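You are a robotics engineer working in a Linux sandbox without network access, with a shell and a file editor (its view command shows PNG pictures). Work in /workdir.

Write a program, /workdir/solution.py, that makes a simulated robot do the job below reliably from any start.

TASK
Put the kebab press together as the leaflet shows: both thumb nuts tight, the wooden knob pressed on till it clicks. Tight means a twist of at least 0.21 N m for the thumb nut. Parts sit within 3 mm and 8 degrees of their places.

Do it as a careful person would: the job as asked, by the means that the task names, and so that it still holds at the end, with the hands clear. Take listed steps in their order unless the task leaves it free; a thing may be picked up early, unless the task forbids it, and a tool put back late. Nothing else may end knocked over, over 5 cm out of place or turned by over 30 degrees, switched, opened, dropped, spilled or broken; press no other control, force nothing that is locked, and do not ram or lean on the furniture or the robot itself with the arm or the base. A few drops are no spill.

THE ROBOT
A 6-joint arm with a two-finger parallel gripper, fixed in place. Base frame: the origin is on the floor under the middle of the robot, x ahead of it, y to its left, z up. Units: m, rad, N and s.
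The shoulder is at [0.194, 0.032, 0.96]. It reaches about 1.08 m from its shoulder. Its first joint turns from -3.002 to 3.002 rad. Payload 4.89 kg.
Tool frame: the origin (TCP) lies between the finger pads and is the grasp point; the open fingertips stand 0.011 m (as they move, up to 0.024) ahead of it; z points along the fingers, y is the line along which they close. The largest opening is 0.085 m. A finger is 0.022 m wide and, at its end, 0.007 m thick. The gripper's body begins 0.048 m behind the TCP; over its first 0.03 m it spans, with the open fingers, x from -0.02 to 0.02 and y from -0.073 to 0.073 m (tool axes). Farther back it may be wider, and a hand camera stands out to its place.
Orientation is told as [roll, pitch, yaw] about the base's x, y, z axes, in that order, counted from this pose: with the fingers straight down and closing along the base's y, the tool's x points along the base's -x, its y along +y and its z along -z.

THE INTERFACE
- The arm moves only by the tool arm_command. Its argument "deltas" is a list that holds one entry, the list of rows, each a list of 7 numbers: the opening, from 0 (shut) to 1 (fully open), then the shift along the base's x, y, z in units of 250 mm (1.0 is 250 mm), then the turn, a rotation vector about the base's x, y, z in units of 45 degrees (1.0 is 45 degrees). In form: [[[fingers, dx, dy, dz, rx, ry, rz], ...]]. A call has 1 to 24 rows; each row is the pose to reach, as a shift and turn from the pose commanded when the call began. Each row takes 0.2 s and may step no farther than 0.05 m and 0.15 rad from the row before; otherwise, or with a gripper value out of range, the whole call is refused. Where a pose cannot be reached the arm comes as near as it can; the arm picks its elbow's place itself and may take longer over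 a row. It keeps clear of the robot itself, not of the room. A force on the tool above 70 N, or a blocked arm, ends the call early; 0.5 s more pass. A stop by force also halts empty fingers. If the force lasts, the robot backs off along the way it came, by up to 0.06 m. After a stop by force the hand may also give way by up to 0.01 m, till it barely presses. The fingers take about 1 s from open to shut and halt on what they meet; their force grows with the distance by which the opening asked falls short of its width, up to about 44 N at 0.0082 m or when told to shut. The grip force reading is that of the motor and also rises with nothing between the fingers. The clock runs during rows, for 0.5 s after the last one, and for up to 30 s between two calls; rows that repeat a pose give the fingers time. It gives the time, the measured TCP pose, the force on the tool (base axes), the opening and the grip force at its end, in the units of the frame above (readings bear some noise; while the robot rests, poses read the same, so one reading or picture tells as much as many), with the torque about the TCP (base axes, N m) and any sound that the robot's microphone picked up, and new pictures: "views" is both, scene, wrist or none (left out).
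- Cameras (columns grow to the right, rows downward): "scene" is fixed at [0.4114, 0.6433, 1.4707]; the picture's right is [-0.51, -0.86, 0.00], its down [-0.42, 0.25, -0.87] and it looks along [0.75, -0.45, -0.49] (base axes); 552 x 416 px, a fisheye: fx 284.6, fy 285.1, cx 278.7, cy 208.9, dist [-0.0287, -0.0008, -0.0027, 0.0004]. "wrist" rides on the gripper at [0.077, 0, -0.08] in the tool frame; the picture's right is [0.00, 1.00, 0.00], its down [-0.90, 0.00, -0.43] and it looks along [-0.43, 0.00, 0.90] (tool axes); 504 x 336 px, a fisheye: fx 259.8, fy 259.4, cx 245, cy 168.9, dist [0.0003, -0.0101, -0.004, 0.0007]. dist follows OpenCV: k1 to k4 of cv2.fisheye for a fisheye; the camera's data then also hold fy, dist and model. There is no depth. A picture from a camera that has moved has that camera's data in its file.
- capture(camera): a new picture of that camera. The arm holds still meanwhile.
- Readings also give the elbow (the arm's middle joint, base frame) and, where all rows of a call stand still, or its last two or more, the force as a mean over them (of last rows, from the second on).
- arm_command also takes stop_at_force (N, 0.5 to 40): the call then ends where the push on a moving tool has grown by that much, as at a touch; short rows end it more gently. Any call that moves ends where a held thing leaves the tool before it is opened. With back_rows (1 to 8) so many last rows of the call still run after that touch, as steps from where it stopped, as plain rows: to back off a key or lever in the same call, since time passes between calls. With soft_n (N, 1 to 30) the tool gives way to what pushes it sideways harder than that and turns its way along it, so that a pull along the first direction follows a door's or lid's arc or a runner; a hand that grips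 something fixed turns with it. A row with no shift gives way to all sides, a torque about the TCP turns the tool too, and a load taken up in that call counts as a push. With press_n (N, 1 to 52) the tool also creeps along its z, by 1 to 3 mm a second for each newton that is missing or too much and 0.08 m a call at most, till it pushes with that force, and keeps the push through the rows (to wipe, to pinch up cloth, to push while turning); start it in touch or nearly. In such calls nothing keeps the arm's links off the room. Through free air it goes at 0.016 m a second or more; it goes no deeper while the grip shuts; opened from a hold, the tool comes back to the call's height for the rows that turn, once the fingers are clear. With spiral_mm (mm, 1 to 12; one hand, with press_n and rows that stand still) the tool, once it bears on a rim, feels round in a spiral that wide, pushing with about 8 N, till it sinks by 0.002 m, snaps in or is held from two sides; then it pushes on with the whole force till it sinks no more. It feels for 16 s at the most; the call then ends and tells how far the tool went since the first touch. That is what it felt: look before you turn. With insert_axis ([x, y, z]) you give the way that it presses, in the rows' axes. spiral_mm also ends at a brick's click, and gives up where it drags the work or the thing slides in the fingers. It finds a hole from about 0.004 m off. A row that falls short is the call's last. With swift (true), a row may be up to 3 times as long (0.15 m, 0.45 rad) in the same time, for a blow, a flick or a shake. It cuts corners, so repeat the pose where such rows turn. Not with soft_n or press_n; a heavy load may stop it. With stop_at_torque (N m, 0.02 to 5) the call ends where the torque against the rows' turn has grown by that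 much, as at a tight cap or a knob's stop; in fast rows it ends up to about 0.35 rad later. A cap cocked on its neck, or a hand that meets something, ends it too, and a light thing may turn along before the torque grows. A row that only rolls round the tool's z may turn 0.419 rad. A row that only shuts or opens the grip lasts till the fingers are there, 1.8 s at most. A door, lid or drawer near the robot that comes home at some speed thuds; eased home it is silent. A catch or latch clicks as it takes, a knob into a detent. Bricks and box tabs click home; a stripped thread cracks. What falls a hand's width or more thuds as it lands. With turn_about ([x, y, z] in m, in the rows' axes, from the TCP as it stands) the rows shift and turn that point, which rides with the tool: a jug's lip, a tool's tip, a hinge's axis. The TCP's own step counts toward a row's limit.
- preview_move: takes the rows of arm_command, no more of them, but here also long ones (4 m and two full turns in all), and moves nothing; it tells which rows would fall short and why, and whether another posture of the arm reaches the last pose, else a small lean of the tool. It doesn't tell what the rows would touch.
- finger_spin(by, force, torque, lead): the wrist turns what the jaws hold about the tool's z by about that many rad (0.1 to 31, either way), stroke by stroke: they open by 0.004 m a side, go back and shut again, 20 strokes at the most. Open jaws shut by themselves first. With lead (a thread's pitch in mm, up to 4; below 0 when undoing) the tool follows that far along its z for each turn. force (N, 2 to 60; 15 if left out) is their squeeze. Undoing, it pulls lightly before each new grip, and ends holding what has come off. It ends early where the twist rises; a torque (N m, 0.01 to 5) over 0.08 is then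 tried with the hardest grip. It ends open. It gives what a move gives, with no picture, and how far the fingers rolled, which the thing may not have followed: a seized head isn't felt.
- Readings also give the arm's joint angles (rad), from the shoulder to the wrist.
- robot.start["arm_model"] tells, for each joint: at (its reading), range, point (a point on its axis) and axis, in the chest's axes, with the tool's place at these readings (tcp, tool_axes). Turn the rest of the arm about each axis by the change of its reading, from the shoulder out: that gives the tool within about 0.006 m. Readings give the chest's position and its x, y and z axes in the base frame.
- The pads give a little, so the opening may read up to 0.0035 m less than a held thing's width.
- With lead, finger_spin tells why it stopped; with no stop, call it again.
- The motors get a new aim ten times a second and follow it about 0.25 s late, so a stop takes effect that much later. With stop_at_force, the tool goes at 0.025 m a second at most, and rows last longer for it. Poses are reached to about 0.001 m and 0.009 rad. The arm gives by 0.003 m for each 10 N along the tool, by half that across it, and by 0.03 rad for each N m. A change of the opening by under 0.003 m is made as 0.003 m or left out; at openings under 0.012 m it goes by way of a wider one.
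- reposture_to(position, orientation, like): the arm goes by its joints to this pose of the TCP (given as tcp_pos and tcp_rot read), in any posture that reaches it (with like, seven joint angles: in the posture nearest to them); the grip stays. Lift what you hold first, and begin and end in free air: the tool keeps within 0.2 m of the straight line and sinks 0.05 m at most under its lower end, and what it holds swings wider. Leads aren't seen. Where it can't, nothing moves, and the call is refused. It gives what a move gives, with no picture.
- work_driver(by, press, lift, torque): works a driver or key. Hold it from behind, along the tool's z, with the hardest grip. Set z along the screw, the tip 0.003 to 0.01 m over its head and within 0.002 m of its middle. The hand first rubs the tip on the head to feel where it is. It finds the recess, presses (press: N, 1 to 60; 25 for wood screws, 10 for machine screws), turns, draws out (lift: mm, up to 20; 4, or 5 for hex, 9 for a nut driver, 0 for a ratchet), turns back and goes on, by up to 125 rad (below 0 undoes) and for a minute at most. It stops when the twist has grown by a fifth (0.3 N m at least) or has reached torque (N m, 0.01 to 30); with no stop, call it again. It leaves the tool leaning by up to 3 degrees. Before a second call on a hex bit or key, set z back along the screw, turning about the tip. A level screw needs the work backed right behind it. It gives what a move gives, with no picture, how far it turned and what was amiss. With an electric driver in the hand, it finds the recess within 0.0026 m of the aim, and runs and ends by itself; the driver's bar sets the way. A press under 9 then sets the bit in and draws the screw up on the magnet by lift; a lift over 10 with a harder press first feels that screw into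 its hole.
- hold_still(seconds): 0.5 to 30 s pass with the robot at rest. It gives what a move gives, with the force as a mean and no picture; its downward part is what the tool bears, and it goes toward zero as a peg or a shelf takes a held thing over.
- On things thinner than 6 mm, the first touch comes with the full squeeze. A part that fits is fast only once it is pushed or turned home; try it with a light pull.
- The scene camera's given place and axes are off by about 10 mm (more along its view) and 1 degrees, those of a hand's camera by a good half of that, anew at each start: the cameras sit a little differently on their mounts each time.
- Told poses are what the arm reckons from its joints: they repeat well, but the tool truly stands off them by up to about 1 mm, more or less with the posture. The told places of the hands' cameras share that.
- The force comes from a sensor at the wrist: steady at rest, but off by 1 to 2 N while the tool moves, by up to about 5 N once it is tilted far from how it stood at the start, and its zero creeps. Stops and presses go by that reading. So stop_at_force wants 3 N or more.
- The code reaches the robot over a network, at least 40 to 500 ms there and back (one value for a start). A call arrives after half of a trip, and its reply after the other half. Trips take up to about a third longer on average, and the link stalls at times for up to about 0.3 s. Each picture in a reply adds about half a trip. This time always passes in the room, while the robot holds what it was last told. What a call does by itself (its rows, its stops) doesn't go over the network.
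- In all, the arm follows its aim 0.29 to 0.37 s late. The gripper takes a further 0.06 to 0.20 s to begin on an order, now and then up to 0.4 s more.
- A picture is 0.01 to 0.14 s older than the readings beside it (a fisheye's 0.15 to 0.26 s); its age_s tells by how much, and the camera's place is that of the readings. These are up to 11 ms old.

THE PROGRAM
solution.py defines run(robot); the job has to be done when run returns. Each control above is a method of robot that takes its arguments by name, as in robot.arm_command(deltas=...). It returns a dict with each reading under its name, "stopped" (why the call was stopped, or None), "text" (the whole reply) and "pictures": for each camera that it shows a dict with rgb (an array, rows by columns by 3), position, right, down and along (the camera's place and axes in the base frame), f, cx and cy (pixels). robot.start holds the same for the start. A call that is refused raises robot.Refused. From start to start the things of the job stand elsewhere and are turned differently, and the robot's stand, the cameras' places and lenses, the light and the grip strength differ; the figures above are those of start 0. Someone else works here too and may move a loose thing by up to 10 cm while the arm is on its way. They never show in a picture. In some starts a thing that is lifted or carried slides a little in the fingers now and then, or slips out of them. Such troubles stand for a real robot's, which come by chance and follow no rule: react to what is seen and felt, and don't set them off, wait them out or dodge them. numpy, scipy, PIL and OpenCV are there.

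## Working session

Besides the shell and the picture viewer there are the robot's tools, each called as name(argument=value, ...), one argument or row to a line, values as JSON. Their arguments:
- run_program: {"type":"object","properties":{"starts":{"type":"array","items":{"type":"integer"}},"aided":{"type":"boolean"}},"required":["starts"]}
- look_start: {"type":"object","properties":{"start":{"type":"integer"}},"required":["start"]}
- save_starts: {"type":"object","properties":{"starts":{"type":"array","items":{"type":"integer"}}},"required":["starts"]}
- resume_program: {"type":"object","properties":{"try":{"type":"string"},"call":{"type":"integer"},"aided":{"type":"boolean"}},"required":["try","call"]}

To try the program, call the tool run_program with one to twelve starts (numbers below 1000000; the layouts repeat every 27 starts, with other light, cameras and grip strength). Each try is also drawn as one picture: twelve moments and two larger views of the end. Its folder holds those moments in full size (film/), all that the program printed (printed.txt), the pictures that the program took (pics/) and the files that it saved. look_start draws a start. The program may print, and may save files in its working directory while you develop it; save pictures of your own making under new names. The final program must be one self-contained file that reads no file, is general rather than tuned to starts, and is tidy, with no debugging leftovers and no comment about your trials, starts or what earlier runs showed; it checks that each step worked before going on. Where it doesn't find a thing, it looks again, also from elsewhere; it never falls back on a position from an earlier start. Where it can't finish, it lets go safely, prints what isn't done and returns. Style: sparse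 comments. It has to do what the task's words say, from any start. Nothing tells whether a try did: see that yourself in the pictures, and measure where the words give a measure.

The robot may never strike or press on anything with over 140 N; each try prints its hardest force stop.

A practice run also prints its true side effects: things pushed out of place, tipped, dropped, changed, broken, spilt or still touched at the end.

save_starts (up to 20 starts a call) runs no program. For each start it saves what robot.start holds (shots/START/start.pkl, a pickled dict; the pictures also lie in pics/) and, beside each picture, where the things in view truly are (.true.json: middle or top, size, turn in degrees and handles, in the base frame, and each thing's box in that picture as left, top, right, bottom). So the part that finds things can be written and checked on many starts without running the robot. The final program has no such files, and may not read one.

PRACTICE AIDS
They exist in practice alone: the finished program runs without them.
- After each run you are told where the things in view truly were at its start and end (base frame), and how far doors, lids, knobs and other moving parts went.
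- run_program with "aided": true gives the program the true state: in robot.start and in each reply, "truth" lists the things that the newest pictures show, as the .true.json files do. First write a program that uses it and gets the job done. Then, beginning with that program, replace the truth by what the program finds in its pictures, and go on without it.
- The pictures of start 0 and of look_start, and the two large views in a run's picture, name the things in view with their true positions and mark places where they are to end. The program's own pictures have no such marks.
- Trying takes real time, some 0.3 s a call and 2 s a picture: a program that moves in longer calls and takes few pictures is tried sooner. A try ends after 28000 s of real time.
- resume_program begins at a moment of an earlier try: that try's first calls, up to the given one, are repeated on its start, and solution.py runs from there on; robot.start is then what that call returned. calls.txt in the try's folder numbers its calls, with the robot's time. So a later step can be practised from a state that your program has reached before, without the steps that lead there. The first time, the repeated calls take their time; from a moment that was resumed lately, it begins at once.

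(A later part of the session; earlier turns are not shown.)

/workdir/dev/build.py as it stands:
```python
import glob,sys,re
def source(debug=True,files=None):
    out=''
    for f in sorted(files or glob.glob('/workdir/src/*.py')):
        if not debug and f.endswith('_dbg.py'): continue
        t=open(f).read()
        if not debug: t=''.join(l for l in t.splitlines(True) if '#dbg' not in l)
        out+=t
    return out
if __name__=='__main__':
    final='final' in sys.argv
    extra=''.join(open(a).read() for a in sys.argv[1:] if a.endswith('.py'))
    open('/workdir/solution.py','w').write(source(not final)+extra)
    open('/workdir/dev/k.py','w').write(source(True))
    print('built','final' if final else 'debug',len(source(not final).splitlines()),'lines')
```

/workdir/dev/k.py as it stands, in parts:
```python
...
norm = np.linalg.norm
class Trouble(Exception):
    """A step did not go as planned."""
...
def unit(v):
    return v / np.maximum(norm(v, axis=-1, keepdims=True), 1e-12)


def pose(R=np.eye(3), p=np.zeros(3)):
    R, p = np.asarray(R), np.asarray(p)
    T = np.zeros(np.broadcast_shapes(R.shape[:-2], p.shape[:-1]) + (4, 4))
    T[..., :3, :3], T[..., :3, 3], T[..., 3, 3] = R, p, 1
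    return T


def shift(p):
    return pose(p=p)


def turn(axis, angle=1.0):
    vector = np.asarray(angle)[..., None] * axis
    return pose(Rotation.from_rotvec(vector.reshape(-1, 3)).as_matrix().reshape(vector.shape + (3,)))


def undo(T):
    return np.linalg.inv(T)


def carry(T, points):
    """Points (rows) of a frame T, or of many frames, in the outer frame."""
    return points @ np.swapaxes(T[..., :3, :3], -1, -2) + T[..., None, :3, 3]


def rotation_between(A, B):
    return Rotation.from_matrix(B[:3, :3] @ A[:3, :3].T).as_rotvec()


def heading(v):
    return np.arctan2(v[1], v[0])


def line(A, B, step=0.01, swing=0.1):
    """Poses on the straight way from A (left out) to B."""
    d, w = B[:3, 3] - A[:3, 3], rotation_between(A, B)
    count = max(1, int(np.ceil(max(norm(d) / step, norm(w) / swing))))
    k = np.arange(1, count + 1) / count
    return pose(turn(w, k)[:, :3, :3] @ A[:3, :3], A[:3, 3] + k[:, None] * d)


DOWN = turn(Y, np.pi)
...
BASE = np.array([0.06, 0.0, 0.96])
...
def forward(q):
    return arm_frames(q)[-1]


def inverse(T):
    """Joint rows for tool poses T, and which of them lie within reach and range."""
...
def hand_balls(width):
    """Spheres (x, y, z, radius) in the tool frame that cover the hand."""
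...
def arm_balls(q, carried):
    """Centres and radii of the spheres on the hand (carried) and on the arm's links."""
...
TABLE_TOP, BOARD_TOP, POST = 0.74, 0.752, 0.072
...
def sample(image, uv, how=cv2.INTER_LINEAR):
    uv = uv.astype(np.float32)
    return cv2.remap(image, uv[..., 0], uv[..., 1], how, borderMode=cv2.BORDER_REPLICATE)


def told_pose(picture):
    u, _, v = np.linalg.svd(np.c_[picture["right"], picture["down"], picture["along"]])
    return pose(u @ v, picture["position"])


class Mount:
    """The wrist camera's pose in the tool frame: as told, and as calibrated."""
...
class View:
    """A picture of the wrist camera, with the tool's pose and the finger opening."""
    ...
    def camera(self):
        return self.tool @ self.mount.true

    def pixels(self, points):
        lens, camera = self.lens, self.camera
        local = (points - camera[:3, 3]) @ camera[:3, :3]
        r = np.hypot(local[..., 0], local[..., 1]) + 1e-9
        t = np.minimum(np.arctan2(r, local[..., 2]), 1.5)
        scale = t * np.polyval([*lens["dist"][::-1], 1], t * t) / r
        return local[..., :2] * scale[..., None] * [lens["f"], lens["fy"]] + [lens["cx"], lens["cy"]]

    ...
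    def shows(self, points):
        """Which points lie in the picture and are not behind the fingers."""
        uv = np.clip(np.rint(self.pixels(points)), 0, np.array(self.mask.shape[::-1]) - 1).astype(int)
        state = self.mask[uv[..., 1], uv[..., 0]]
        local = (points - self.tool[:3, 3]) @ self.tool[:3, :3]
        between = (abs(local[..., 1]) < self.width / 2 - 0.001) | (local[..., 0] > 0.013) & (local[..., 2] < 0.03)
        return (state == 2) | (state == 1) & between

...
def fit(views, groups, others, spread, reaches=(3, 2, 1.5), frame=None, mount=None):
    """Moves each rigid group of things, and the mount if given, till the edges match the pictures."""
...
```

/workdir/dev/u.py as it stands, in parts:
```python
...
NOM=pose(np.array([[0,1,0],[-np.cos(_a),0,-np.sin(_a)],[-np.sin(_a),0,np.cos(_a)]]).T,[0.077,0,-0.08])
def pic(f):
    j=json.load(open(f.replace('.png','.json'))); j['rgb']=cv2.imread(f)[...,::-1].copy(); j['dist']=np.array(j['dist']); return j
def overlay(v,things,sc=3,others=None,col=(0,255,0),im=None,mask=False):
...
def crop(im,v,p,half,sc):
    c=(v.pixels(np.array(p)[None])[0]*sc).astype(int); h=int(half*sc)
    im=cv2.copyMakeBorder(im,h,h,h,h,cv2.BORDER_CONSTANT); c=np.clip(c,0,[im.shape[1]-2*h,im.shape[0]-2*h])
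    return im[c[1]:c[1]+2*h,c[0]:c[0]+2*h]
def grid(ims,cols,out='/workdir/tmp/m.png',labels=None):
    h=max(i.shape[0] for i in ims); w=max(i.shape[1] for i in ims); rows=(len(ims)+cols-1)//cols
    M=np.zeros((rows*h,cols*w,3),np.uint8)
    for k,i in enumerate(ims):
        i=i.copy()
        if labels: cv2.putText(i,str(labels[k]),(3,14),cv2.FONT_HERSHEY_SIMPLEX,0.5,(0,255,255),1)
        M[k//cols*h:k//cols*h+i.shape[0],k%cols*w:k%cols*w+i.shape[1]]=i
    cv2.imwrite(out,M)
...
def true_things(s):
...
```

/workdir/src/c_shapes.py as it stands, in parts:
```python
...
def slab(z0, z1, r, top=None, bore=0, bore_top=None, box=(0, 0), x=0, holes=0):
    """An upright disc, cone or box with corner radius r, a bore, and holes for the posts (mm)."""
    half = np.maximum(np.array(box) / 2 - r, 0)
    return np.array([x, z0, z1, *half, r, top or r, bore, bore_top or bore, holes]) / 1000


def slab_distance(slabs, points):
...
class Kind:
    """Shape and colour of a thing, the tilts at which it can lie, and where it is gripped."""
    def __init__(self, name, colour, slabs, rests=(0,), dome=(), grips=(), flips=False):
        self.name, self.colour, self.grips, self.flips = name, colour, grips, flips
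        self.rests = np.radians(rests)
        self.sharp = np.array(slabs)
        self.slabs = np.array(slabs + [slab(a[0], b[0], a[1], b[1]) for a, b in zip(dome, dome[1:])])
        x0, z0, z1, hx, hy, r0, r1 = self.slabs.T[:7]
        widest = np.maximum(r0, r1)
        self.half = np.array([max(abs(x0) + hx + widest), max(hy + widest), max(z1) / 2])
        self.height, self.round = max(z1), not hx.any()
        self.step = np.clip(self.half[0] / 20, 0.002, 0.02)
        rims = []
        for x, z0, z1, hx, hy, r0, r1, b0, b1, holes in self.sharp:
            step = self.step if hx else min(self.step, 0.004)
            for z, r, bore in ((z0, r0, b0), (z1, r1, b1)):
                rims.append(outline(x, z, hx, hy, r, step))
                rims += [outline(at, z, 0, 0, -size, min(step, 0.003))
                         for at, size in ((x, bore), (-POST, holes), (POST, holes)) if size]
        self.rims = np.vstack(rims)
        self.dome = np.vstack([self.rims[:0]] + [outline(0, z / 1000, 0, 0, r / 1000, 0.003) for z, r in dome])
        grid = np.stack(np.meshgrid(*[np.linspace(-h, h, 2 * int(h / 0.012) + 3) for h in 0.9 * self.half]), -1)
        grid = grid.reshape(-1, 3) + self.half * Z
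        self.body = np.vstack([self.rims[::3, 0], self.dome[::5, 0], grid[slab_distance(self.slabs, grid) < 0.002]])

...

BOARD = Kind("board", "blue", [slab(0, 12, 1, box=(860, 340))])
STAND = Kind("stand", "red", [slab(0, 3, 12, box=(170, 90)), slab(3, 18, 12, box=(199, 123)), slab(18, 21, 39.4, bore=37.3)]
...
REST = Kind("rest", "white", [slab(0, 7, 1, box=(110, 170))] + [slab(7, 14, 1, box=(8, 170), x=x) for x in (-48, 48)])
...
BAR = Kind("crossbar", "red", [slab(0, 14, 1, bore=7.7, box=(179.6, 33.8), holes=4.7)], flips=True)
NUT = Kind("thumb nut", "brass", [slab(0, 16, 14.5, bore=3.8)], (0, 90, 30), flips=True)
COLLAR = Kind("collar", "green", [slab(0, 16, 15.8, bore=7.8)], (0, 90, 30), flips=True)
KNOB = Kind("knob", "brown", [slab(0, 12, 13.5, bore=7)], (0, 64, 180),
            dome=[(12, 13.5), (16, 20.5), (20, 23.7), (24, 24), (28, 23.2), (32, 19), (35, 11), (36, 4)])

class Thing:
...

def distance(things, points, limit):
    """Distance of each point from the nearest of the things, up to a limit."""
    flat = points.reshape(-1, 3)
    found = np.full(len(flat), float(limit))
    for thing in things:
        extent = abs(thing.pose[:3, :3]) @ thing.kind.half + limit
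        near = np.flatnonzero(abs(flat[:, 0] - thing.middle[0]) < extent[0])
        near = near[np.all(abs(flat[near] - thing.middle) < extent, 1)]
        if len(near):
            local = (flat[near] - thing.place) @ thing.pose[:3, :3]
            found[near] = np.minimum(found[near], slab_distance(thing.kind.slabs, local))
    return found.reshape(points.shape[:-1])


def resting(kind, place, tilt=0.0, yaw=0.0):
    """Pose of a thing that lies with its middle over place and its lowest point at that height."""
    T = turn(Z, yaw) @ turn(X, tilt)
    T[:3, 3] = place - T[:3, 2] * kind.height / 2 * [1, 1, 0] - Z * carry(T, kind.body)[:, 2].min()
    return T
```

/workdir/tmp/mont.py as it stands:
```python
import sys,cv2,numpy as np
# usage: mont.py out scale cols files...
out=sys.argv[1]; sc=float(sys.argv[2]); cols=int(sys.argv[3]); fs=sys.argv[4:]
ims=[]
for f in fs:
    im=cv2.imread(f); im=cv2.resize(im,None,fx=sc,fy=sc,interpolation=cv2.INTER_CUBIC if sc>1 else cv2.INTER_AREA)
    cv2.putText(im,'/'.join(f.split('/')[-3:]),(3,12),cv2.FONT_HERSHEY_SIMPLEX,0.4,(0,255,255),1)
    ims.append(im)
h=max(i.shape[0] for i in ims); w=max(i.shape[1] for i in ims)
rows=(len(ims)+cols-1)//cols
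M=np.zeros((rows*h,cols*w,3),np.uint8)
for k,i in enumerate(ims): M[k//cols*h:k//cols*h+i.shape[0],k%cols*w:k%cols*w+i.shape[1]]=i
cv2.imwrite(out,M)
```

View /workdir/tmp/m.png

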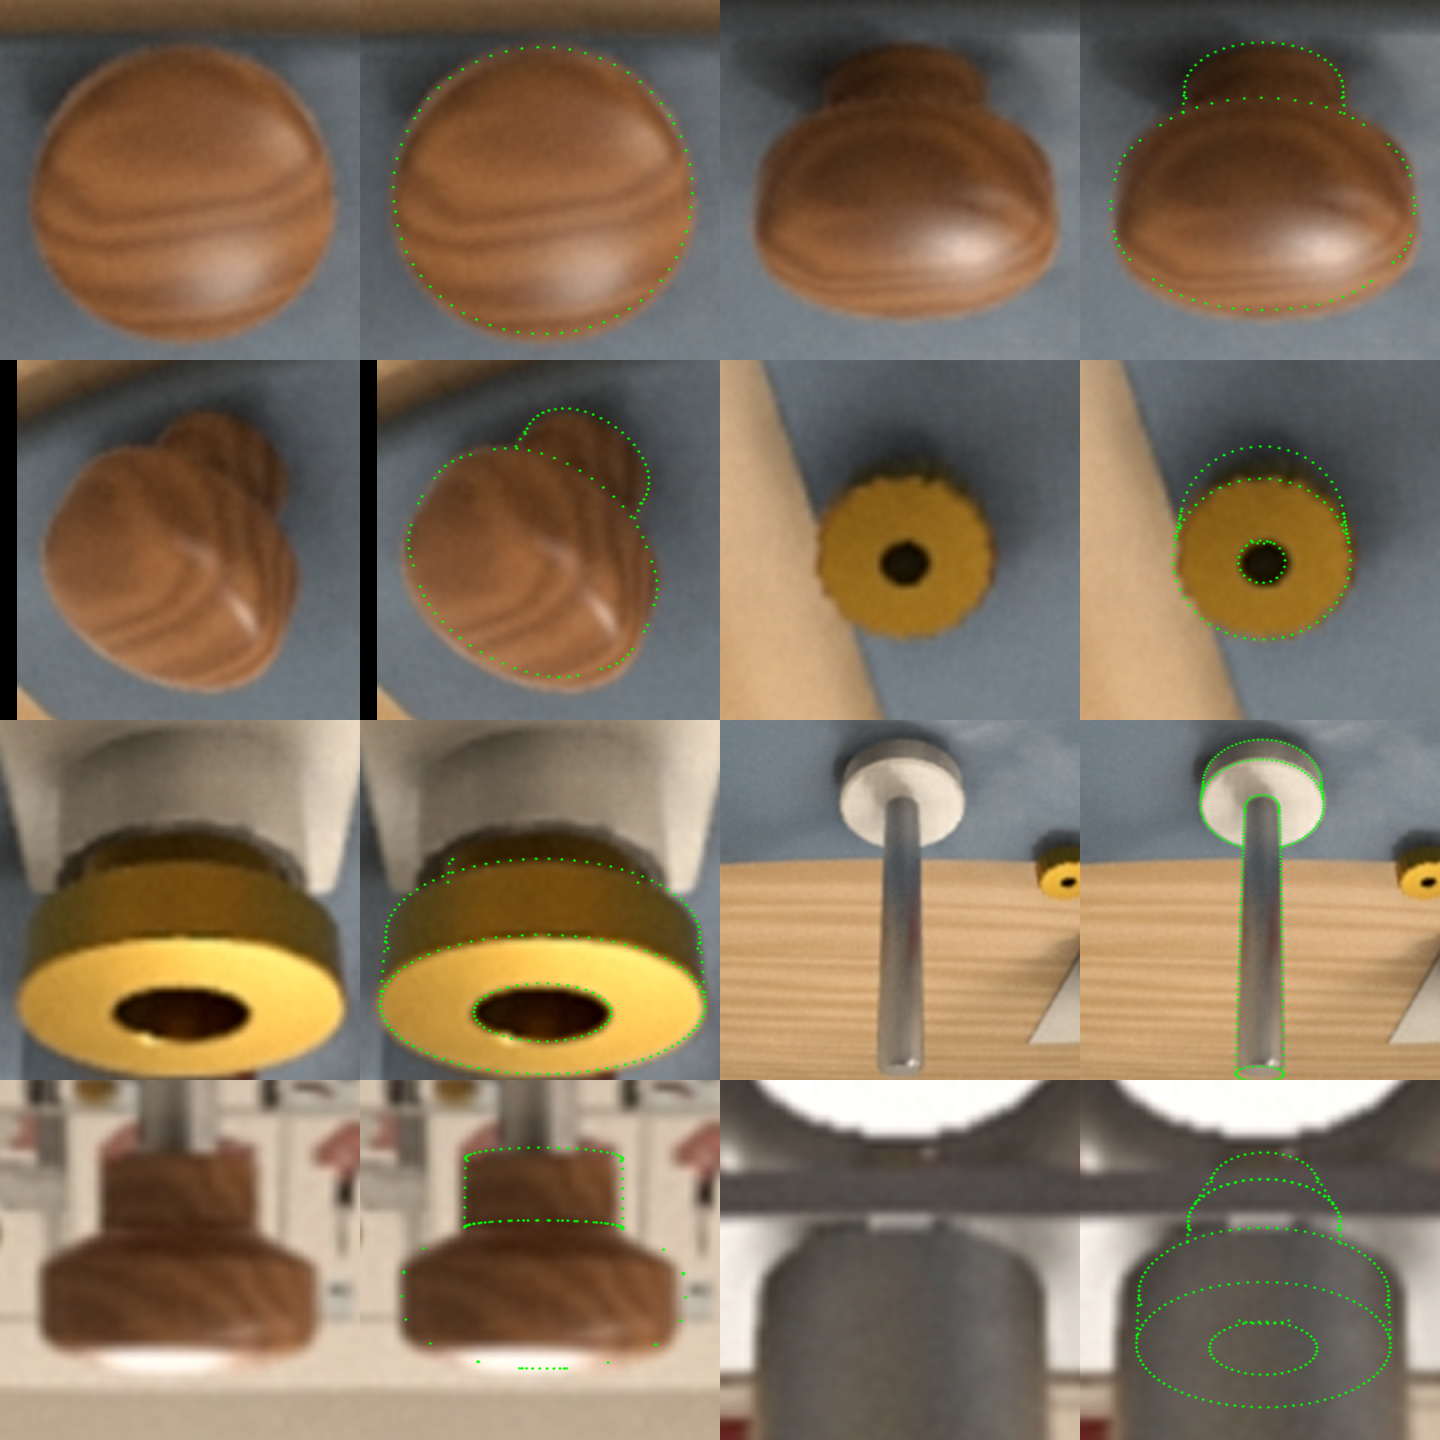

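```bash
cd /workdir && python3 - <<'E'
p='src/c_shapes.py'; t=open(p).read()
t=t.replace('''[slab(0, 12, 13.5, bore=7)], (0, 64, 180),
            dome=[(12, 13.5), (16, 20.5), (20, 23.7), (24, 24), (28, 23.2), (32, 19), (35, 11), (36, 4)])''','''[slab(0, 14, 13.3, bore=7)], (0, 64, 180),
            dome=[(14, 13.3), (17, 18.5), (20, 23.5), (24, 23.8), (28, 23.8), (32, 23.6), (34.6, 21.5), (36, 17)])''')
t=t.replace('''[slab(0, 16, 14.5, bore=3.8)], (0, 90, 30), flips=True)''','''[slab(0, 5, 8, bore=3.8), slab(5, 16, 14.5, bore=3.8)], (0, 90, 180))''')
open(p,'w').write(t)
E
cat > dev/t3.py <<'E'
from u import *
m=Mount(NOM)
T=true_things(0)
T.append(Thing(REST,resting(REST,np.array([.776,-.042,.752]),0,np.pi/2)))
m.true,P=pickle.load(open('/workdir/tmp/cal007.pkl','rb'))
for t,p in zip(T,P): t.pose=p
T[0].pose[2,3]=.752
ims=[]
def add(f,t,half=45,sc=4,w=.085):
    v=View(pic(f),w,m); fit([v],[[t]],[],[.001,.001,0,0,0,0]); a=overlay(v,[t],sc,T); b=overlay(v,[],sc)
    ims.extend([crop(b,v,t.middle,half,sc),crop(a,v,t.middle,half,sc)])
R='/workdir/runs/007_start0/pics/%03d_wrist.png'
R2='/workdir/runs/010_start0/pics/%03d_wrist.png'
knob=[t for t in T if t.kind is KNOB][0]
nuts=[t for t in T if t.kind is NUT]
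add(R%85,knob); add(R%74,knob)
k2=Thing(KNOB,shift(T[0].place+[0,0,.213])); add(R2%373,k2,30,6)
k2=Thing(NUT,shift(T[0].place+[0,.072,.177])); add(R2%373,k2,20,9); add(R2%320,k2,45,4);add(R2%336,k2,30,6)
add(R2%280,nuts[1],30,6); add(R%36,nuts[0],20,9)
grid(ims,4)
E
cd dev && python3 t3.py
```

```text
(no output)
```

View /workdir/tmp/m.png

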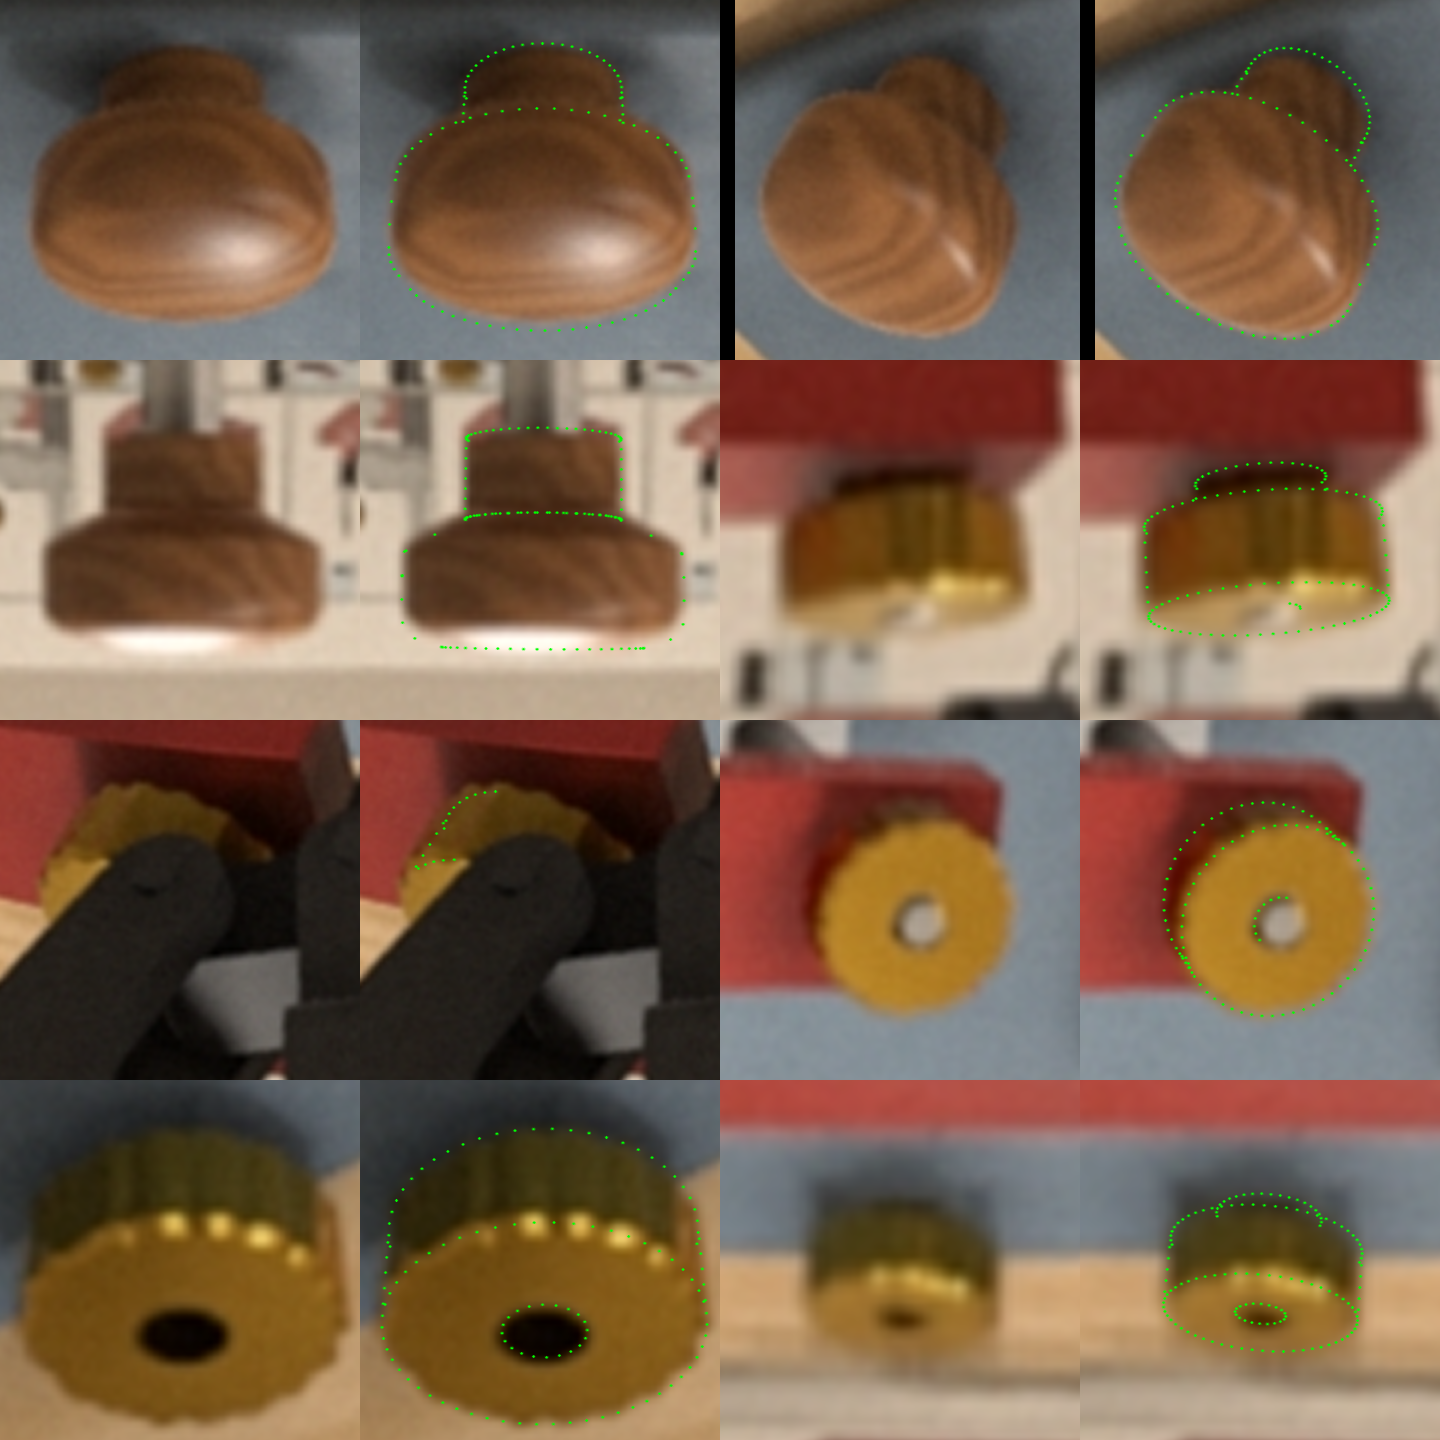

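```bash
cd /workdir && python3 - <<'E'
p='src/c_shapes.py'; t=open(p).read()
t=t.replace("(28, 23.8), (32, 23.6), (34.6, 21.5), (36, 17)])","(28, 23.8), (31, 23.5), (33.4, 21), (35, 14), (36, 5)])")
t=t.replace("[slab(0, 5, 8, bore=3.8), slab(5, 16, 14.5, bore=3.8)], (0, 90, 180))","[slab(0, 4.5, 8.5, bore=3.8), slab(4.5, 16, 14.5, bore=3.8)], (0, 90, 180))")
t=t.replace('''BOARD = Kind("board"''','''TABLE = Kind("table", "wood", [slab(0, 100, 1, box=(3000, 3000))])
LEAFLET = Kind("leaflet", "white", [slab(0, 290, 1, box=(480, 40))])
SCENE_CAMERA = Kind("scene camera", "black", [slab(0, 100, 50)])
AIRSPACE = Kind("space above the board", None, [slab(0, 200, 1, box=(1100, 560))])
BOARD = Kind("board"''')
t=t.replace("self.step = np.clip(self.half[0] / 20, 0.002, 0.02)","self.step = max(self.half[0] / 20, 0.002)")
t=t.replace("np.linspace(-h, h, 2 * int(h / 0.012) + 3)","np.linspace(-h, h, 2 * int(h / self.step / 3) + 3)")
a=t.index('def distance(things'); b=t.index('def resting')
t=t[:a]+'''def distance(things, points, limit):
    """Distance of each point from the nearest of the things, up to a limit."""
    flat = points.reshape(-1, 3)
    found = np.broadcast_to(limit, points.shape[:-1]).flatten()
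    for thing in things:
        middle, extent = thing.middle, abs(thing.pose[:3, :3]) @ thing.kind.half
        near = np.flatnonzero(abs(flat[:, 2] - middle[2]) - extent[2] < np.maximum(found, 0))
        near = near[(abs(flat[near] - middle) - extent).max(1) < np.maximum(found[near], 0)]
        if len(near):
            local = (flat[near] - thing.place) @ thing.pose[:3, :3]
            found[near] = np.minimum(found[near], slab_distance(thing.kind.slabs, local))
    return found.reshape(points.shape[:-1])


'''+t[b:]
open(p,'w').write(t)
E
cat > src/f_arm.py <<'E'


# ---------------------------------------------------------------- moving

def joint_line(A, B):
    """Poses on the way from A (left out) to B along which the joints turn evenly."""
    (a, b), _ = inverse(np.array([A, B]))
    count = int(abs(b - a) @ [140, 140, 90, 50, 50, 22]) + 1
    path = forward(np.linspace(a, b, count + 1)[1:])
    path[-1] = B
    return path


def raised(T, height):
    """The pose lifted to a height, and drawn in as far as the reach demands."""
    inward = unit((BASE - T[:3, 3]) * [1, 1, 0])
    poses = shift(np.arange(0, 0.3, 0.01)[:, None] * inward + max(height - T[2, 3], 0) * Z) @ T
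    q, ok = inverse(poses)
    return poses[np.argmax(ok & (q[:, 2] > min(0.3, inverse(T)[0][2] - 0.01)))]


class Arm:
    """The robot's controls, and moves that keep clear of the known things."""

    def __init__(self, robot):
        self.robot = robot
        self.read(robot.start)
        self.opening = min(self.width, 0.085)
        self.mount = Mount(undo(self.tool) @ told_pose(robot.start["pictures"]["wrist"]))
        self.things, self.held, self.grip = [], None, None
        self.random = np.random.default_rng(0)

    def read(self, reply):
        self.tool = pose(Rotation.from_euler("xyz", reply["tcp_rot"]).as_matrix(), reply["tcp_pos"]) @ DOWN
        self.width, self.force, self.moment = reply["width"], np.array(reply["force"]), np.array(reply["moment"])
        self.reply = reply
        return reply

    def send(self, poses, **options):
        rows = [[self.opening / 0.085, *(T[:3, 3] - self.tool[:3, 3]) / 0.25, *rotation_between(self.tool, T) / (np.pi / 4)]
                for T in poses]
        return self.read(self.robot.arm_command(deltas=[np.round(rows, 6).tolist()], **options))

    def snap(self):
        self.send([self.tool] * 2, views="wrist")
        return View(self.reply["pictures"]["wrist"], self.width, self.mount)

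    def fingers(self, opening):
        self.opening = float(np.clip(opening, 0, 0.085))
        self.send([self.tool] * 4)

    def clearance(self, poses, width=None, load=None, skip=()):
        """Least gap between the arm, with any load (points in the tool frame), and the things; -1 out of reach."""
        poses = np.asarray(poses)
        q, ok = inverse(poses)
        balls = hand_balls(max(self.width, self.opening) if width is None else width)
        if load is not None:
            balls = np.vstack([balls, np.c_[load, np.zeros(len(load))]])
        centres, radii = arm_balls(q[ok], balls)
        gaps = np.full(ok.shape, -1.0)
        things = [thing for thing in self.things if thing not in skip]
        gaps[ok] = (distance(things, centres, radii + 0.05) - radii).min(-1)
        return gaps

    @property
    def load(self):
        return carry(self.grip, self.held.kind.body) if self.held else None

    def follow(self, legs):
        """Goes along dense paths, the slower the nearer they come to things."""
        rows, last = [], self.tool
        for path in legs:
            gaps = ndimage.minimum_filter1d(self.clearance(path, load=self.load), 9)
            for i, gap in enumerate(gaps):
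                ahead = path[min(i + 1, len(path) - 1)]
                move, swing = norm(ahead[:3, 3] - last[:3, 3]), norm(rotation_between(last, ahead))
                if i == len(path) - 1 or move > np.clip(0.8 * gap, 0.012, 0.04) or swing > np.clip(4 * gap, 0.07, 0.135):
                    rows.append(last := path[i])
            rows.append(last)
        for first in range(0, len(rows), 22):
            if self.send(rows[first:first + 22])["stopped"]:
                raise Trouble(f"the arm was stopped: {self.reply['stopped']}")
        if norm(self.tool[:3, 3] - last[:3, 3]) > 0.006:
            raise Trouble("the arm fell short")

    def route(self, goal):
        """Legs of a free way to the goal, or None."""
        start, load = self.tool, self.load
        ends = self.clearance([start, goal], load=load)

        def vias():
            for height in (0, 0.85, 0.9, 0.96, 1.02, 1.07, 1.12):
                yield raised(start, height), raised(goal, height)
            for _ in range(60):
                height = self.random.uniform(0.95, 1.12)
                yield [raised(shift(self.random.normal(0, 0.05, 3) * [1, 1, 0]) @ T, height) for T in (start, goal)]

        for up, over in vias():
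            legs = [line(start, up, 0.005, 0.04), joint_line(up, over), line(over, goal, 0.005, 0.04)]
            path = np.concatenate(legs)
            off = [norm(path[:, :3, 3] - T[:3, 3], axis=1) for T in (start, goal)]
            needed = np.minimum(np.minimum(ends[0] + 0.15 * off[0], ends[1] + 0.15 * off[1]) - 0.004, 0.025)
            steps = np.einsum("nij,nij->n", path[1:, :3, :3], path[:-1, :3, :3])
            smooth = steps.min() > 2.99 and norm(np.diff(path[:, :3, 3], axis=0), axis=1).max() < 0.02
            if smooth and np.all(self.clearance(path, load=load) >= needed):
                return [leg for leg in legs[:2] if len(leg) > 1] + legs[2:]

    def go(self, goal):
        legs = self.route(goal)
        if legs is None:
            raise Trouble("no free way")
        self.follow(legs)

    def look(self, target, offset, side=None):
        """A picture of the target from about this offset, with the camera on this side of the hand if given."""
        scatter = self.random.normal(size=(1200, 3)) * np.linspace(0, 0.12, 1200)[:, None]
        along = -unit(offset + scatter)
        right = unit(np.cross(self.random.normal(size=(1200, 3)), along))
        cameras = pose(np.stack([right, np.cross(along, right), along], -1), target + offset + scatter)
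        poses = cameras @ turn(X, -0.12) @ undo(self.mount.true)
        travel = abs(inverse(poses)[0] - inverse(self.tool)[0]) @ [0, 0, 0, 1, 1, 1]
        cost = norm(scatter, axis=1) + (0.02 * travel if side is None else -0.06 * poses[:, :3, 0] @ side)
        cost[self.clearance(poses, load=self.load) < 0.025] = np.inf
        for i in np.argsort(cost)[:min(6, np.isfinite(cost).sum())]:
            if legs := self.route(poses[i]):
                self.follow(legs)
                return self.snap()
        raise Trouble("no place to look from")
E
cat > dev/t4.py <<'E'
from u import *
# colour statistics of board/table in start wrist+scene pictures
for s in range(0,27,2):
    d=pickle.load(open(f'/workdir/shots/{s}/start.pkl','rb'))
    for c in ('wrist',):
        im=d['pictures'][c]['rgb'].astype(float)+2
        br=np.log(im[...,2]/im[...,0]); gr=np.log(im[...,1]/im[...,0]); ok=im.mean(2)>50
        h,_=np.histogram(br[ok],np.arange(-1,.6,.08)); print(s,c,(100*h/h.sum()).astype(int))
print(np.arange(-1,.6,.08).round(2))
E
cd dev && python3 t4.py; cd ..;  python3 tmp/mont.py tmp/m.png 0.5 7 $(for s in $(seq 0 26); do echo shots/$s/pics/000_wrist.png; done)
```

```text
0 wrist [ 0  0  0  1  2  4 19 19 21 15  2  0  1  6  2  0  0  0  0]
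2 wrist [ 0  0  0  1  9 12  7 15 17 11  5  0  1 15  0  0  0  0  0]
4 wrist [ 0  0  1  1  0  7 16  9 17 13  7  3  1  1  7  9  0  0  0]
6 wrist [ 0  0  0  0  0  4  6  8 19 18 23  2  1  0  9  3  0  0  0]
8 wrist [ 0  0  0  0  3  9  9 12  8 11 12  3  1  1 23  1  0  0  0]
10 wrist [ 0  0  0  0  1  6 10 17 19 14  6  2  1  1 14  0  0  0  0]
12 wrist [ 0  0  0  0  0  3  4 12 20 21 18  2  3  1  8  1  0  0  0]
14 wrist [ 0  0  0  0  3  6  6 21  8 14  3  1  3 26  0  0  0  0  0]
16 wrist [ 1  0  0  0  0  4  7  4 23 10  9  3  1  1 25  4  0  0  0]
18 wrist [ 0  0  0  0  1  5  8 13 19 21  6  3  0  1 15  0  0  0  0]
20 wrist [ 0  0  0  0  2  5  7 19 14 18  6  1  1  9 11  0  0  0  0]
22 wrist [ 0  1  1  0  8 15  9 17 17  6  4  1  0  2 11  0  0  0  0]
24 wrist [ 0  0  2  1  0  3 14 13 13 18  9  3  3  0 13  1  0  0  0]
26 wrist [ 0  0  0  0  2  8  9  5 14 15 10  3  0  1 25  1  0  0  0]
[-1.   -0.92 -0.84 -0.76 -0.68 -0.6  -0.52 -0.44 -0.36 -0.28 -0.2  -0.12 -0.04  0.04  0.12  0.2   0.28  0.36  0.44  0.52]
```

View /workdir/tmp/m.png

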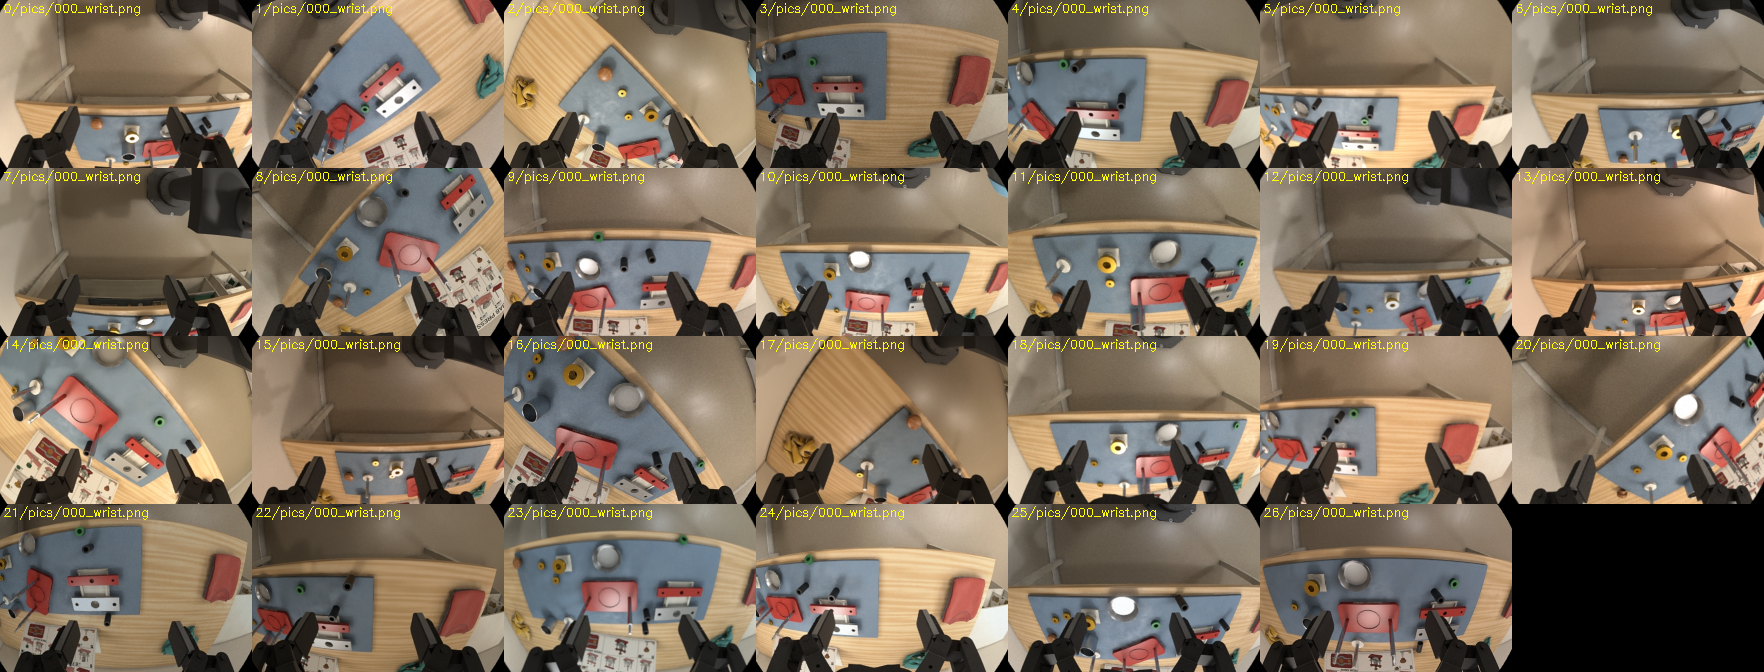

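```bash
cd /workdir && cat > src/e_find.py <<'E'


# ---------------------------------------------------------------- finding things

def blue_patch(views):
    """Pose and size of the bluest large patch at the board's height."""
    ticks = np.arange(-1.3, 1.3, 0.01)
    grid = np.stack([*np.meshgrid(ticks, ticks), np.full((len(ticks),) * 2, BOARD_TOP)], -1)
    blue, seen = np.zeros((2, *grid.shape[:2]))
    for view in views:
        r, g, b = np.moveaxis(np.log(sample(view.rgb, view.pixels(grid)) + 2), -1, 0)
        ok = view.shows(grid) & (unit(view.camera[:3, 3] - grid)[..., 2] > 0.35) & (g > 3.5) & (abs(2 * g - r - b) < 0.15)
        blue += ok * (b - r + 1)
        seen += ok
    blue /= np.maximum(seen, 1)
    labels, _ = ndimage.label(ndimage.binary_opening(blue > max(ndimage.median_filter(blue, 9).max() - 0.17, 0.85)))
    sizes = np.bincount(labels.ravel(), minlength=2)[1:]
    if sizes.max() < 60:
        return None, 0
    centre, size, angle = cv2.minAreaRect(grid[labels == sizes.argmax() + 1][:, :2].astype(np.float32))
    at = shift([*centre, TABLE_TOP]) @ turn(Z, np.radians(angle + 90 * (size[1] > size[0])))
    return at @ turn(Z, np.pi * (at[:3, 1] @ (at[:3, 3] - BASE) < 0)), np.array([max(size), min(size)])
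E
cat > src/h_job.py <<'E'


# ---------------------------------------------------------------- the job

class Bench(Arm):
    """Keeps track of where things are."""

    def find_board(self):
        scene = Thing(SCENE_CAMERA, shift(np.array(self.robot.start["pictures"]["scene"]["position"]) - 0.05 * Z))
        self.things = [Thing(TABLE, shift(0.885 * Z)), scene]
        views = [View(self.robot.start["pictures"]["wrist"], self.width, self.mount)]
        sweep = [0, -1, 1, -2, 2]
        for attempt in range(12):
            at, size = blue_patch(views[-3:] if attempt < 2 else views[1:][-3:])
            if attempt and np.all(abs(size - 2 * BOARD.half[:2]) < [0.05, 0.04]):
                break
            target = at[:3, 3] if at is not None and attempt % 4 < 3 else None
            if target is None:
                target = carry(turn(Z, sweep[0]), np.array([[0.7, 0, TABLE_TOP]]))[0]
                sweep.append(sweep.pop(0))
            inward = unit((BASE - target) * [1, 1, 0])
            views.append(self.look(target, 0.1 * inward + 0.42 * Z, inward))
        else:
            raise Trouble("the board is not in sight")
        self.board = Thing(BOARD, at)
        fit(views[1:], [[self.board]], [], [0.02, 0.02, 0, 0, 0, 0.05], (10, 6, 3))
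        at = self.board.pose
        leaflet = Thing(LEAFLET, at @ shift([-0.075, 0.275, 0]) @ turn(X, -0.4))
        self.fixed = [Thing(TABLE, shift((TABLE_TOP - 0.1) * Z)), self.board, leaflet, scene]
        return views[-1]

    def survey(self):
        views = [self.find_board()]
        at = self.board.pose
        self.things = self.fixed + [Thing(AIRSPACE, at)]
        for along, offset, side in ((-0.22, (-0.1, -0.1, 0.33), -X), (-0.25, (0.06, 0.03, 0.33), X), (0, (0, 0.06, 0.35), Y),
                                    (0.25, (0.1, -0.1, 0.33), X), (0.22, (-0.06, 0.03, 0.33), -X), (0, (0, -0.17, 0.3), -Y)):
            views.append(self.look(at[:3, 3] + along * at[:3, 0], at[:3, :3] @ offset, at[:3, :3] @ side))
        return views
E
cat > src/z_dbg.py <<'E'


class Recorder:
    def __init__(self, robot):
        self.inner, self.start, self.Refused, self.log = robot, robot.start, robot.Refused, []
        self.log.append(("start", {}, self.strip(robot.start)))

    def strip(self, reply):
        return {**reply, "pictures": {c: {k: v for k, v in p.items() if k != "rgb"} for c, p in (reply.get("pictures") or {}).items()}}

    def __getattr__(self, name):
        def call(**kw):
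            try:
                reply = getattr(self.inner, name)(**kw)
            except self.Refused as e:
                self.log.append((name, kw, str(e)))
                raise
            self.log.append((name, kw, self.strip(reply)))
            return reply
        return call

    def save(self):
        import pickle
        if not hasattr(self.inner, "replaying"):
            pickle.dump(self.log, open("log.pkl", "wb"))


def note(arm, *words):
    import time
    np.set_printoptions(precision=4, suppress=True, linewidth=200)
    print("[%d %.0fs cpu%.0f]" % (len(arm.robot.log) - 1, arm.reply.get("clock", 0), time.process_time()), *words)
E
cat > tmp/run_survey.py <<'E'


def run(robot):
    robot = Recorder(robot)
    try:
        b = Bench(robot)
        b.survey()
        note(b, 'board', b.board.place, heading(b.board.pose[:3, 0]))
    finally:
        robot.save()
E
cat > dev/t5.py <<'E'
from u import *
for s in range(0,27):
    d=pickle.load(open(f'/workdir/shots/{s}/start.pkl','rb'))
    t0=time.time()
    at,size=blue_patch([View(d['pictures']['wrist'],.085,Mount(NOM))]); print(s,None if at is None else at[:2,3],size,round(time.time()-t0,2))
E
cd dev && python3 t5.py; cd .. && python3 dev/build.py tmp/run_survey.py
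```

```text
0 [ 0.71  -0.525] [0.39 0.32] 0.04
1 [0.5525 0.3925] [0.4667 0.3323] 0.05
2 [ 0.6075 -0.3175] [0.6364 0.3889] 0.04
3 [ 0.675 -0.07 ] [0.7  0.33] 0.04
4 [ 0.725 -0.205] [0.73 0.33] 0.04
5 [ 0.735 -0.115] [0.85 0.33] 0.04
6 [ 0.72 -0.44] [0.4  0.38] 0.04
7 [ 0.6247 -0.5184] [0.3567 0.2006] 0.04
8 [0.525 0.34 ] [0.7707 0.3182] 0.04
9 [ 0.76  -0.205] [0.85 0.32] 0.04
10 [ 0.675 -0.255] [0.85 0.33] 0.05
11 [ 0.665 -0.245] [0.85 0.33] 0.04
12 [ 0.605 -0.415] [0.41 0.31] 0.04
13 [ 0.7676 -0.3539] [0.4113 0.335 ] 0.04
14 [ 0.34   -0.5426] [0.8291 0.3288] 0.04
15 [ 0.73 -0.45] [0.36 0.32] 0.05
16 [ 0.6925 -0.3425] [0.7354 0.3323] 0.04
17 [ 0.6427 -0.416 ] [0.3881 0.3782] 0.04
18 [ 0.71 -0.34] [0.44 0.32] 0.04
19 [ 0.77  -0.265] [0.77 0.32] 0.04
20 [0.73  0.245] [0.7566 0.3465] 0.04
21 [ 0.6378 -0.2135] [0.7371 0.3364] 0.05
22 [ 0.7295 -0.011 ] [0.4407 0.3317] 0.04
23 [ 0.7   -0.135] [0.83 0.38] 0.05
24 [ 0.72  -0.075] [0.47 0.32] 0.04
25 [ 0.66 -0.42] [0.58 0.32] 0.04
26 [ 0.765 -0.155] [0.85 0.33] 0.04
built debug 679 lines
```

run_program(
  starts=[17,26,9],
)

```text
start 17: the program ran to its end; ended at 47 s after 16 calls; force stops 0; side effects: none; picture: runs/012_start17/film.png
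truly, at the start (base frame, m): press stand middle [0.868, -0.274, 0.849], turned 131.0 degrees; steel dish middle [0.692, -0.136, 0.764], turned 78.0 degrees; black spacer middle [0.814, -0.09, 0.781], turned 7.0 degrees; black spacer middle [0.933, 0.023, 0.781], turned 47.0 degrees; wide yoke middle [1.05, -0.117, 0.772], turned -135.0 degrees; brass nozzle middle [0.612, -0.272, 0.78], turned -135.0 degrees; steel barrel middle [0.77, -0.482, 0.789], turned -89.0 degrees; white piston middle [0.605, -0.535, 0.814], turned 129.0 degrees; red crossbar middle [0.983, -0.049, 0.773], turned -135.0 degrees; thumb nut middle [0.586, -0.349, 0.76], turned -107.0 degrees; thumb nut middle [0.663, -0.568, 0.76], turned -15.0 degrees; wooden knob middle [0.41, -0.385, 0.77], turned -116.0 degrees
truly, at the end (base frame, m): press stand middle [0.868, -0.274, 0.849], turned 131.0 degrees; steel dish middle [0.692, -0.136, 0.764], turned 78.0 degrees; black spacer middle [0.814, -0.09, 0.781], turned 7.0 degrees; black spacer middle [0.933, 0.023, 0.781], turned 47.0 degrees; wide yoke middle [1.05, -0.117, 0.772], turned -135.0 degrees; brass nozzle middle [0.612, -0.272, 0.78], turned -135.0 degrees; steel barrel middle [0.77, -0.482, 0.789], turned -89.0 degrees; white piston middle [0.605, -0.535, 0.814], turned 129.0 degrees; red crossbar middle [0.983, -0.049, 0.773], turned -135.0 degrees; green collar middle [0.961, 0.083, 0.76], turned 37.0 degrees; thumb nut middle [0.586, -0.349, 0.76], turned -107.0 degrees; thumb nut middle [0.663, -0.568, 0.76], turned -15.0 degrees; wooden knob middle [0.41, -0.385, 0.77], turned -116.0 degrees; blue prep board middle [0.795, -0.23, 0.746], turned -135.0 degrees; white nozzle holder middle [0.612, -0.272, 0.765], turned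 -135.0 degrees; white plate rest middle [1.018, -0.085, 0.759], turned -135.0 degrees
[16 47s cpu1] board [ 0.7928 -0.2279  0.74  ] -2.361842028755959

start 26: the program ran to its end; ended at 64 s after 19 calls; force stops 0; side effects: none; picture: runs/012_start26/film.png
truly, at the start (base frame, m): press stand middle [0.805, -0.15, 0.849], turned -90.0 degrees; steel dish middle [0.651, -0.181, 0.764], turned -144.0 degrees; black spacer middle [0.987, 0.061, 0.753], turned 93.0 degrees; black spacer middle [0.709, 0.063, 0.781], turned 167.0 degrees; wide yoke middle [0.875, 0.11, 0.772], turned -90.0 degrees; brass nozzle middle [0.675, -0.31, 0.78], turned -90.0 degrees; steel barrel middle [0.793, -0.342, 0.789], turned 20.0 degrees; white piston middle [0.94, -0.203, 0.814], turned -150.0 degrees; red crossbar middle [0.78, 0.11, 0.773], turned -90.0 degrees; green collar middle [0.676, 0.126, 0.76], turned 127.0 degrees; thumb nut middle [0.881, -0.394, 0.76], turned -90.0 degrees; thumb nut middle [0.769, -0.436, 0.76], turned 172.0 degrees; wooden knob middle [1.012, -0.417, 0.758], turned 116.0 degrees; blue prep board middle [0.775, -0.15, 0.746], turned -90.0 degrees; white nozzle holder middle [0.675, -0.31, 0.765], turned -90.0 degrees; white plate rest middle [0.83, 0.11, 0.759], turned -90.0 degrees
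truly, at the end (base frame, m): press stand middle [0.805, -0.15, 0.849], turned -90.0 degrees; steel dish middle [0.651, -0.181, 0.764], turned -144.0 degrees; black spacer middle [0.987, 0.061, 0.753], turned 93.0 degrees; black spacer middle [0.709, 0.063, 0.781], turned 167.0 degrees; wide yoke middle [0.875, 0.11, 0.772], turned -90.0 degrees; brass nozzle middle [0.675, -0.31, 0.78], turned -90.0 degrees; steel barrel middle [0.793, -0.342, 0.789], turned 20.0 degrees; white piston middle [0.94, -0.203, 0.814], turned -150.0 degrees; red crossbar middle [0.78, 0.11, 0.773], turned -90.0 degrees; green collar middle [0.676, 0.126, 0.76], turned 127.0 degrees; thumb nut middle [0.881, -0.394, 0.76], turned -90.0 degrees; thumb nut middle [0.769, -0.436, 0.76], turned 172.0 degrees; wooden knob middle [1.012, -0.417, 0.758], turned 116.0 degrees; blue prep board middle [0.775, -0.15, 0.746], turned -90.0 degrees; white nozzle holder middle [0.675, -0.31, 0.765], turned -90.0 degrees; white plate rest middle [0.83, 0.11, 0.759], turned -90.0 degrees
[19 63s cpu1] board [ 0.7656 -0.1528  0.74  ] -1.5636990054906348

start 9: the program ran to its end; ended at 58 s after 18 calls; force stops 0; side effects: none; picture: runs/012_start9/film.png
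truly, at the start (base frame, m): press stand middle [0.868, -0.235, 0.849], turned -73.0 degrees; steel dish middle [0.704, -0.214, 0.764], turned -173.0 degrees; black spacer middle [0.646, -0.006, 0.781], turned -147.0 degrees; black spacer middle [0.677, -0.088, 0.781], turned -13.0 degrees; wide yoke middle [0.875, 0.068, 0.772], turned -90.0 degrees; brass nozzle middle [0.675, -0.352, 0.78], turned -90.0 degrees; steel barrel middle [0.794, -0.435, 0.789], turned -163.0 degrees; white piston middle [0.837, -0.539, 0.814], turned -115.0 degrees; red crossbar middle [0.78, 0.068, 0.773], turned -90.0 degrees; green collar middle [0.594, -0.168, 0.755], turned -18.0 degrees; thumb nut middle [0.661, -0.518, 0.76], turned -77.0 degrees; thumb nut middle [0.726, -0.512, 0.76], turned -68.0 degrees; wooden knob middle [0.702, -0.611, 0.77], turned 134.0 degrees; blue prep board middle [0.775, -0.192, 0.746], turned -90.0 degrees; white nozzle holder middle [0.675, -0.352, 0.765], turned -90.0 degrees
truly, at the end (base frame, m): press stand middle [0.868, -0.235, 0.849], turned -73.0 degrees; steel dish middle [0.704, -0.214, 0.764], turned -173.0 degrees; black spacer middle [0.646, -0.006, 0.781], turned -147.0 degrees; black spacer middle [0.677, -0.088, 0.781], turned -13.0 degrees; wide yoke middle [0.875, 0.068, 0.772], turned -90.0 degrees; brass nozzle middle [0.675, -0.352, 0.78], turned -90.0 degrees; steel barrel middle [0.794, -0.435, 0.789], turned -163.0 degrees; white piston middle [0.837, -0.539, 0.814], turned -115.0 degrees; red crossbar middle [0.78, 0.068, 0.773], turned -90.0 degrees; green collar middle [0.594, -0.168, 0.755], turned -18.0 degrees; thumb nut middle [0.661, -0.518, 0.76], turned -77.0 degrees; thumb nut middle [0.726, -0.512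, 0.76], turned -68.0 degrees; wooden knob middle [0.702, -0.611, 0.77], turned 134.0 degrees; blue prep board middle [0.775, -0.192, 0.746], turned -90.0 degrees; white nozzle holder middle [0.675, -0.352, 0.765], turned -90.0 degrees; white plate rest middle [0.83, 0.068, 0.759], turned -90.0 degrees
[18 58s cpu1] board [ 0.7615 -0.2014  0.74  ] -1.5664177123140193
```

```bash
cd /workdir && ls runs/012_start26 runs/012_start26/pics && python3 tmp/mont.py tmp/m.png 0.75 5 $(ls runs/012_start17/pics/*wrist.png | tail -n +2) $(ls runs/012_start26/pics/*wrist.png| tail -n +2)
```

```text
runs/012_start26:
calls.txt
film
film.png
pics
printed.txt
solution.py

runs/012_start26/pics:
000_scene.json
000_scene.png
000_wrist.json
000_wrist.png
002_wrist.json
002_wrist.png
005_wrist.json
005_wrist.png
009_wrist.json
009_wrist.png
015_wrist.json
015_wrist.png
019_wrist.json
019_wrist.png
024_wrist.json
024_wrist.png
027_wrist.json
027_wrist.png
```

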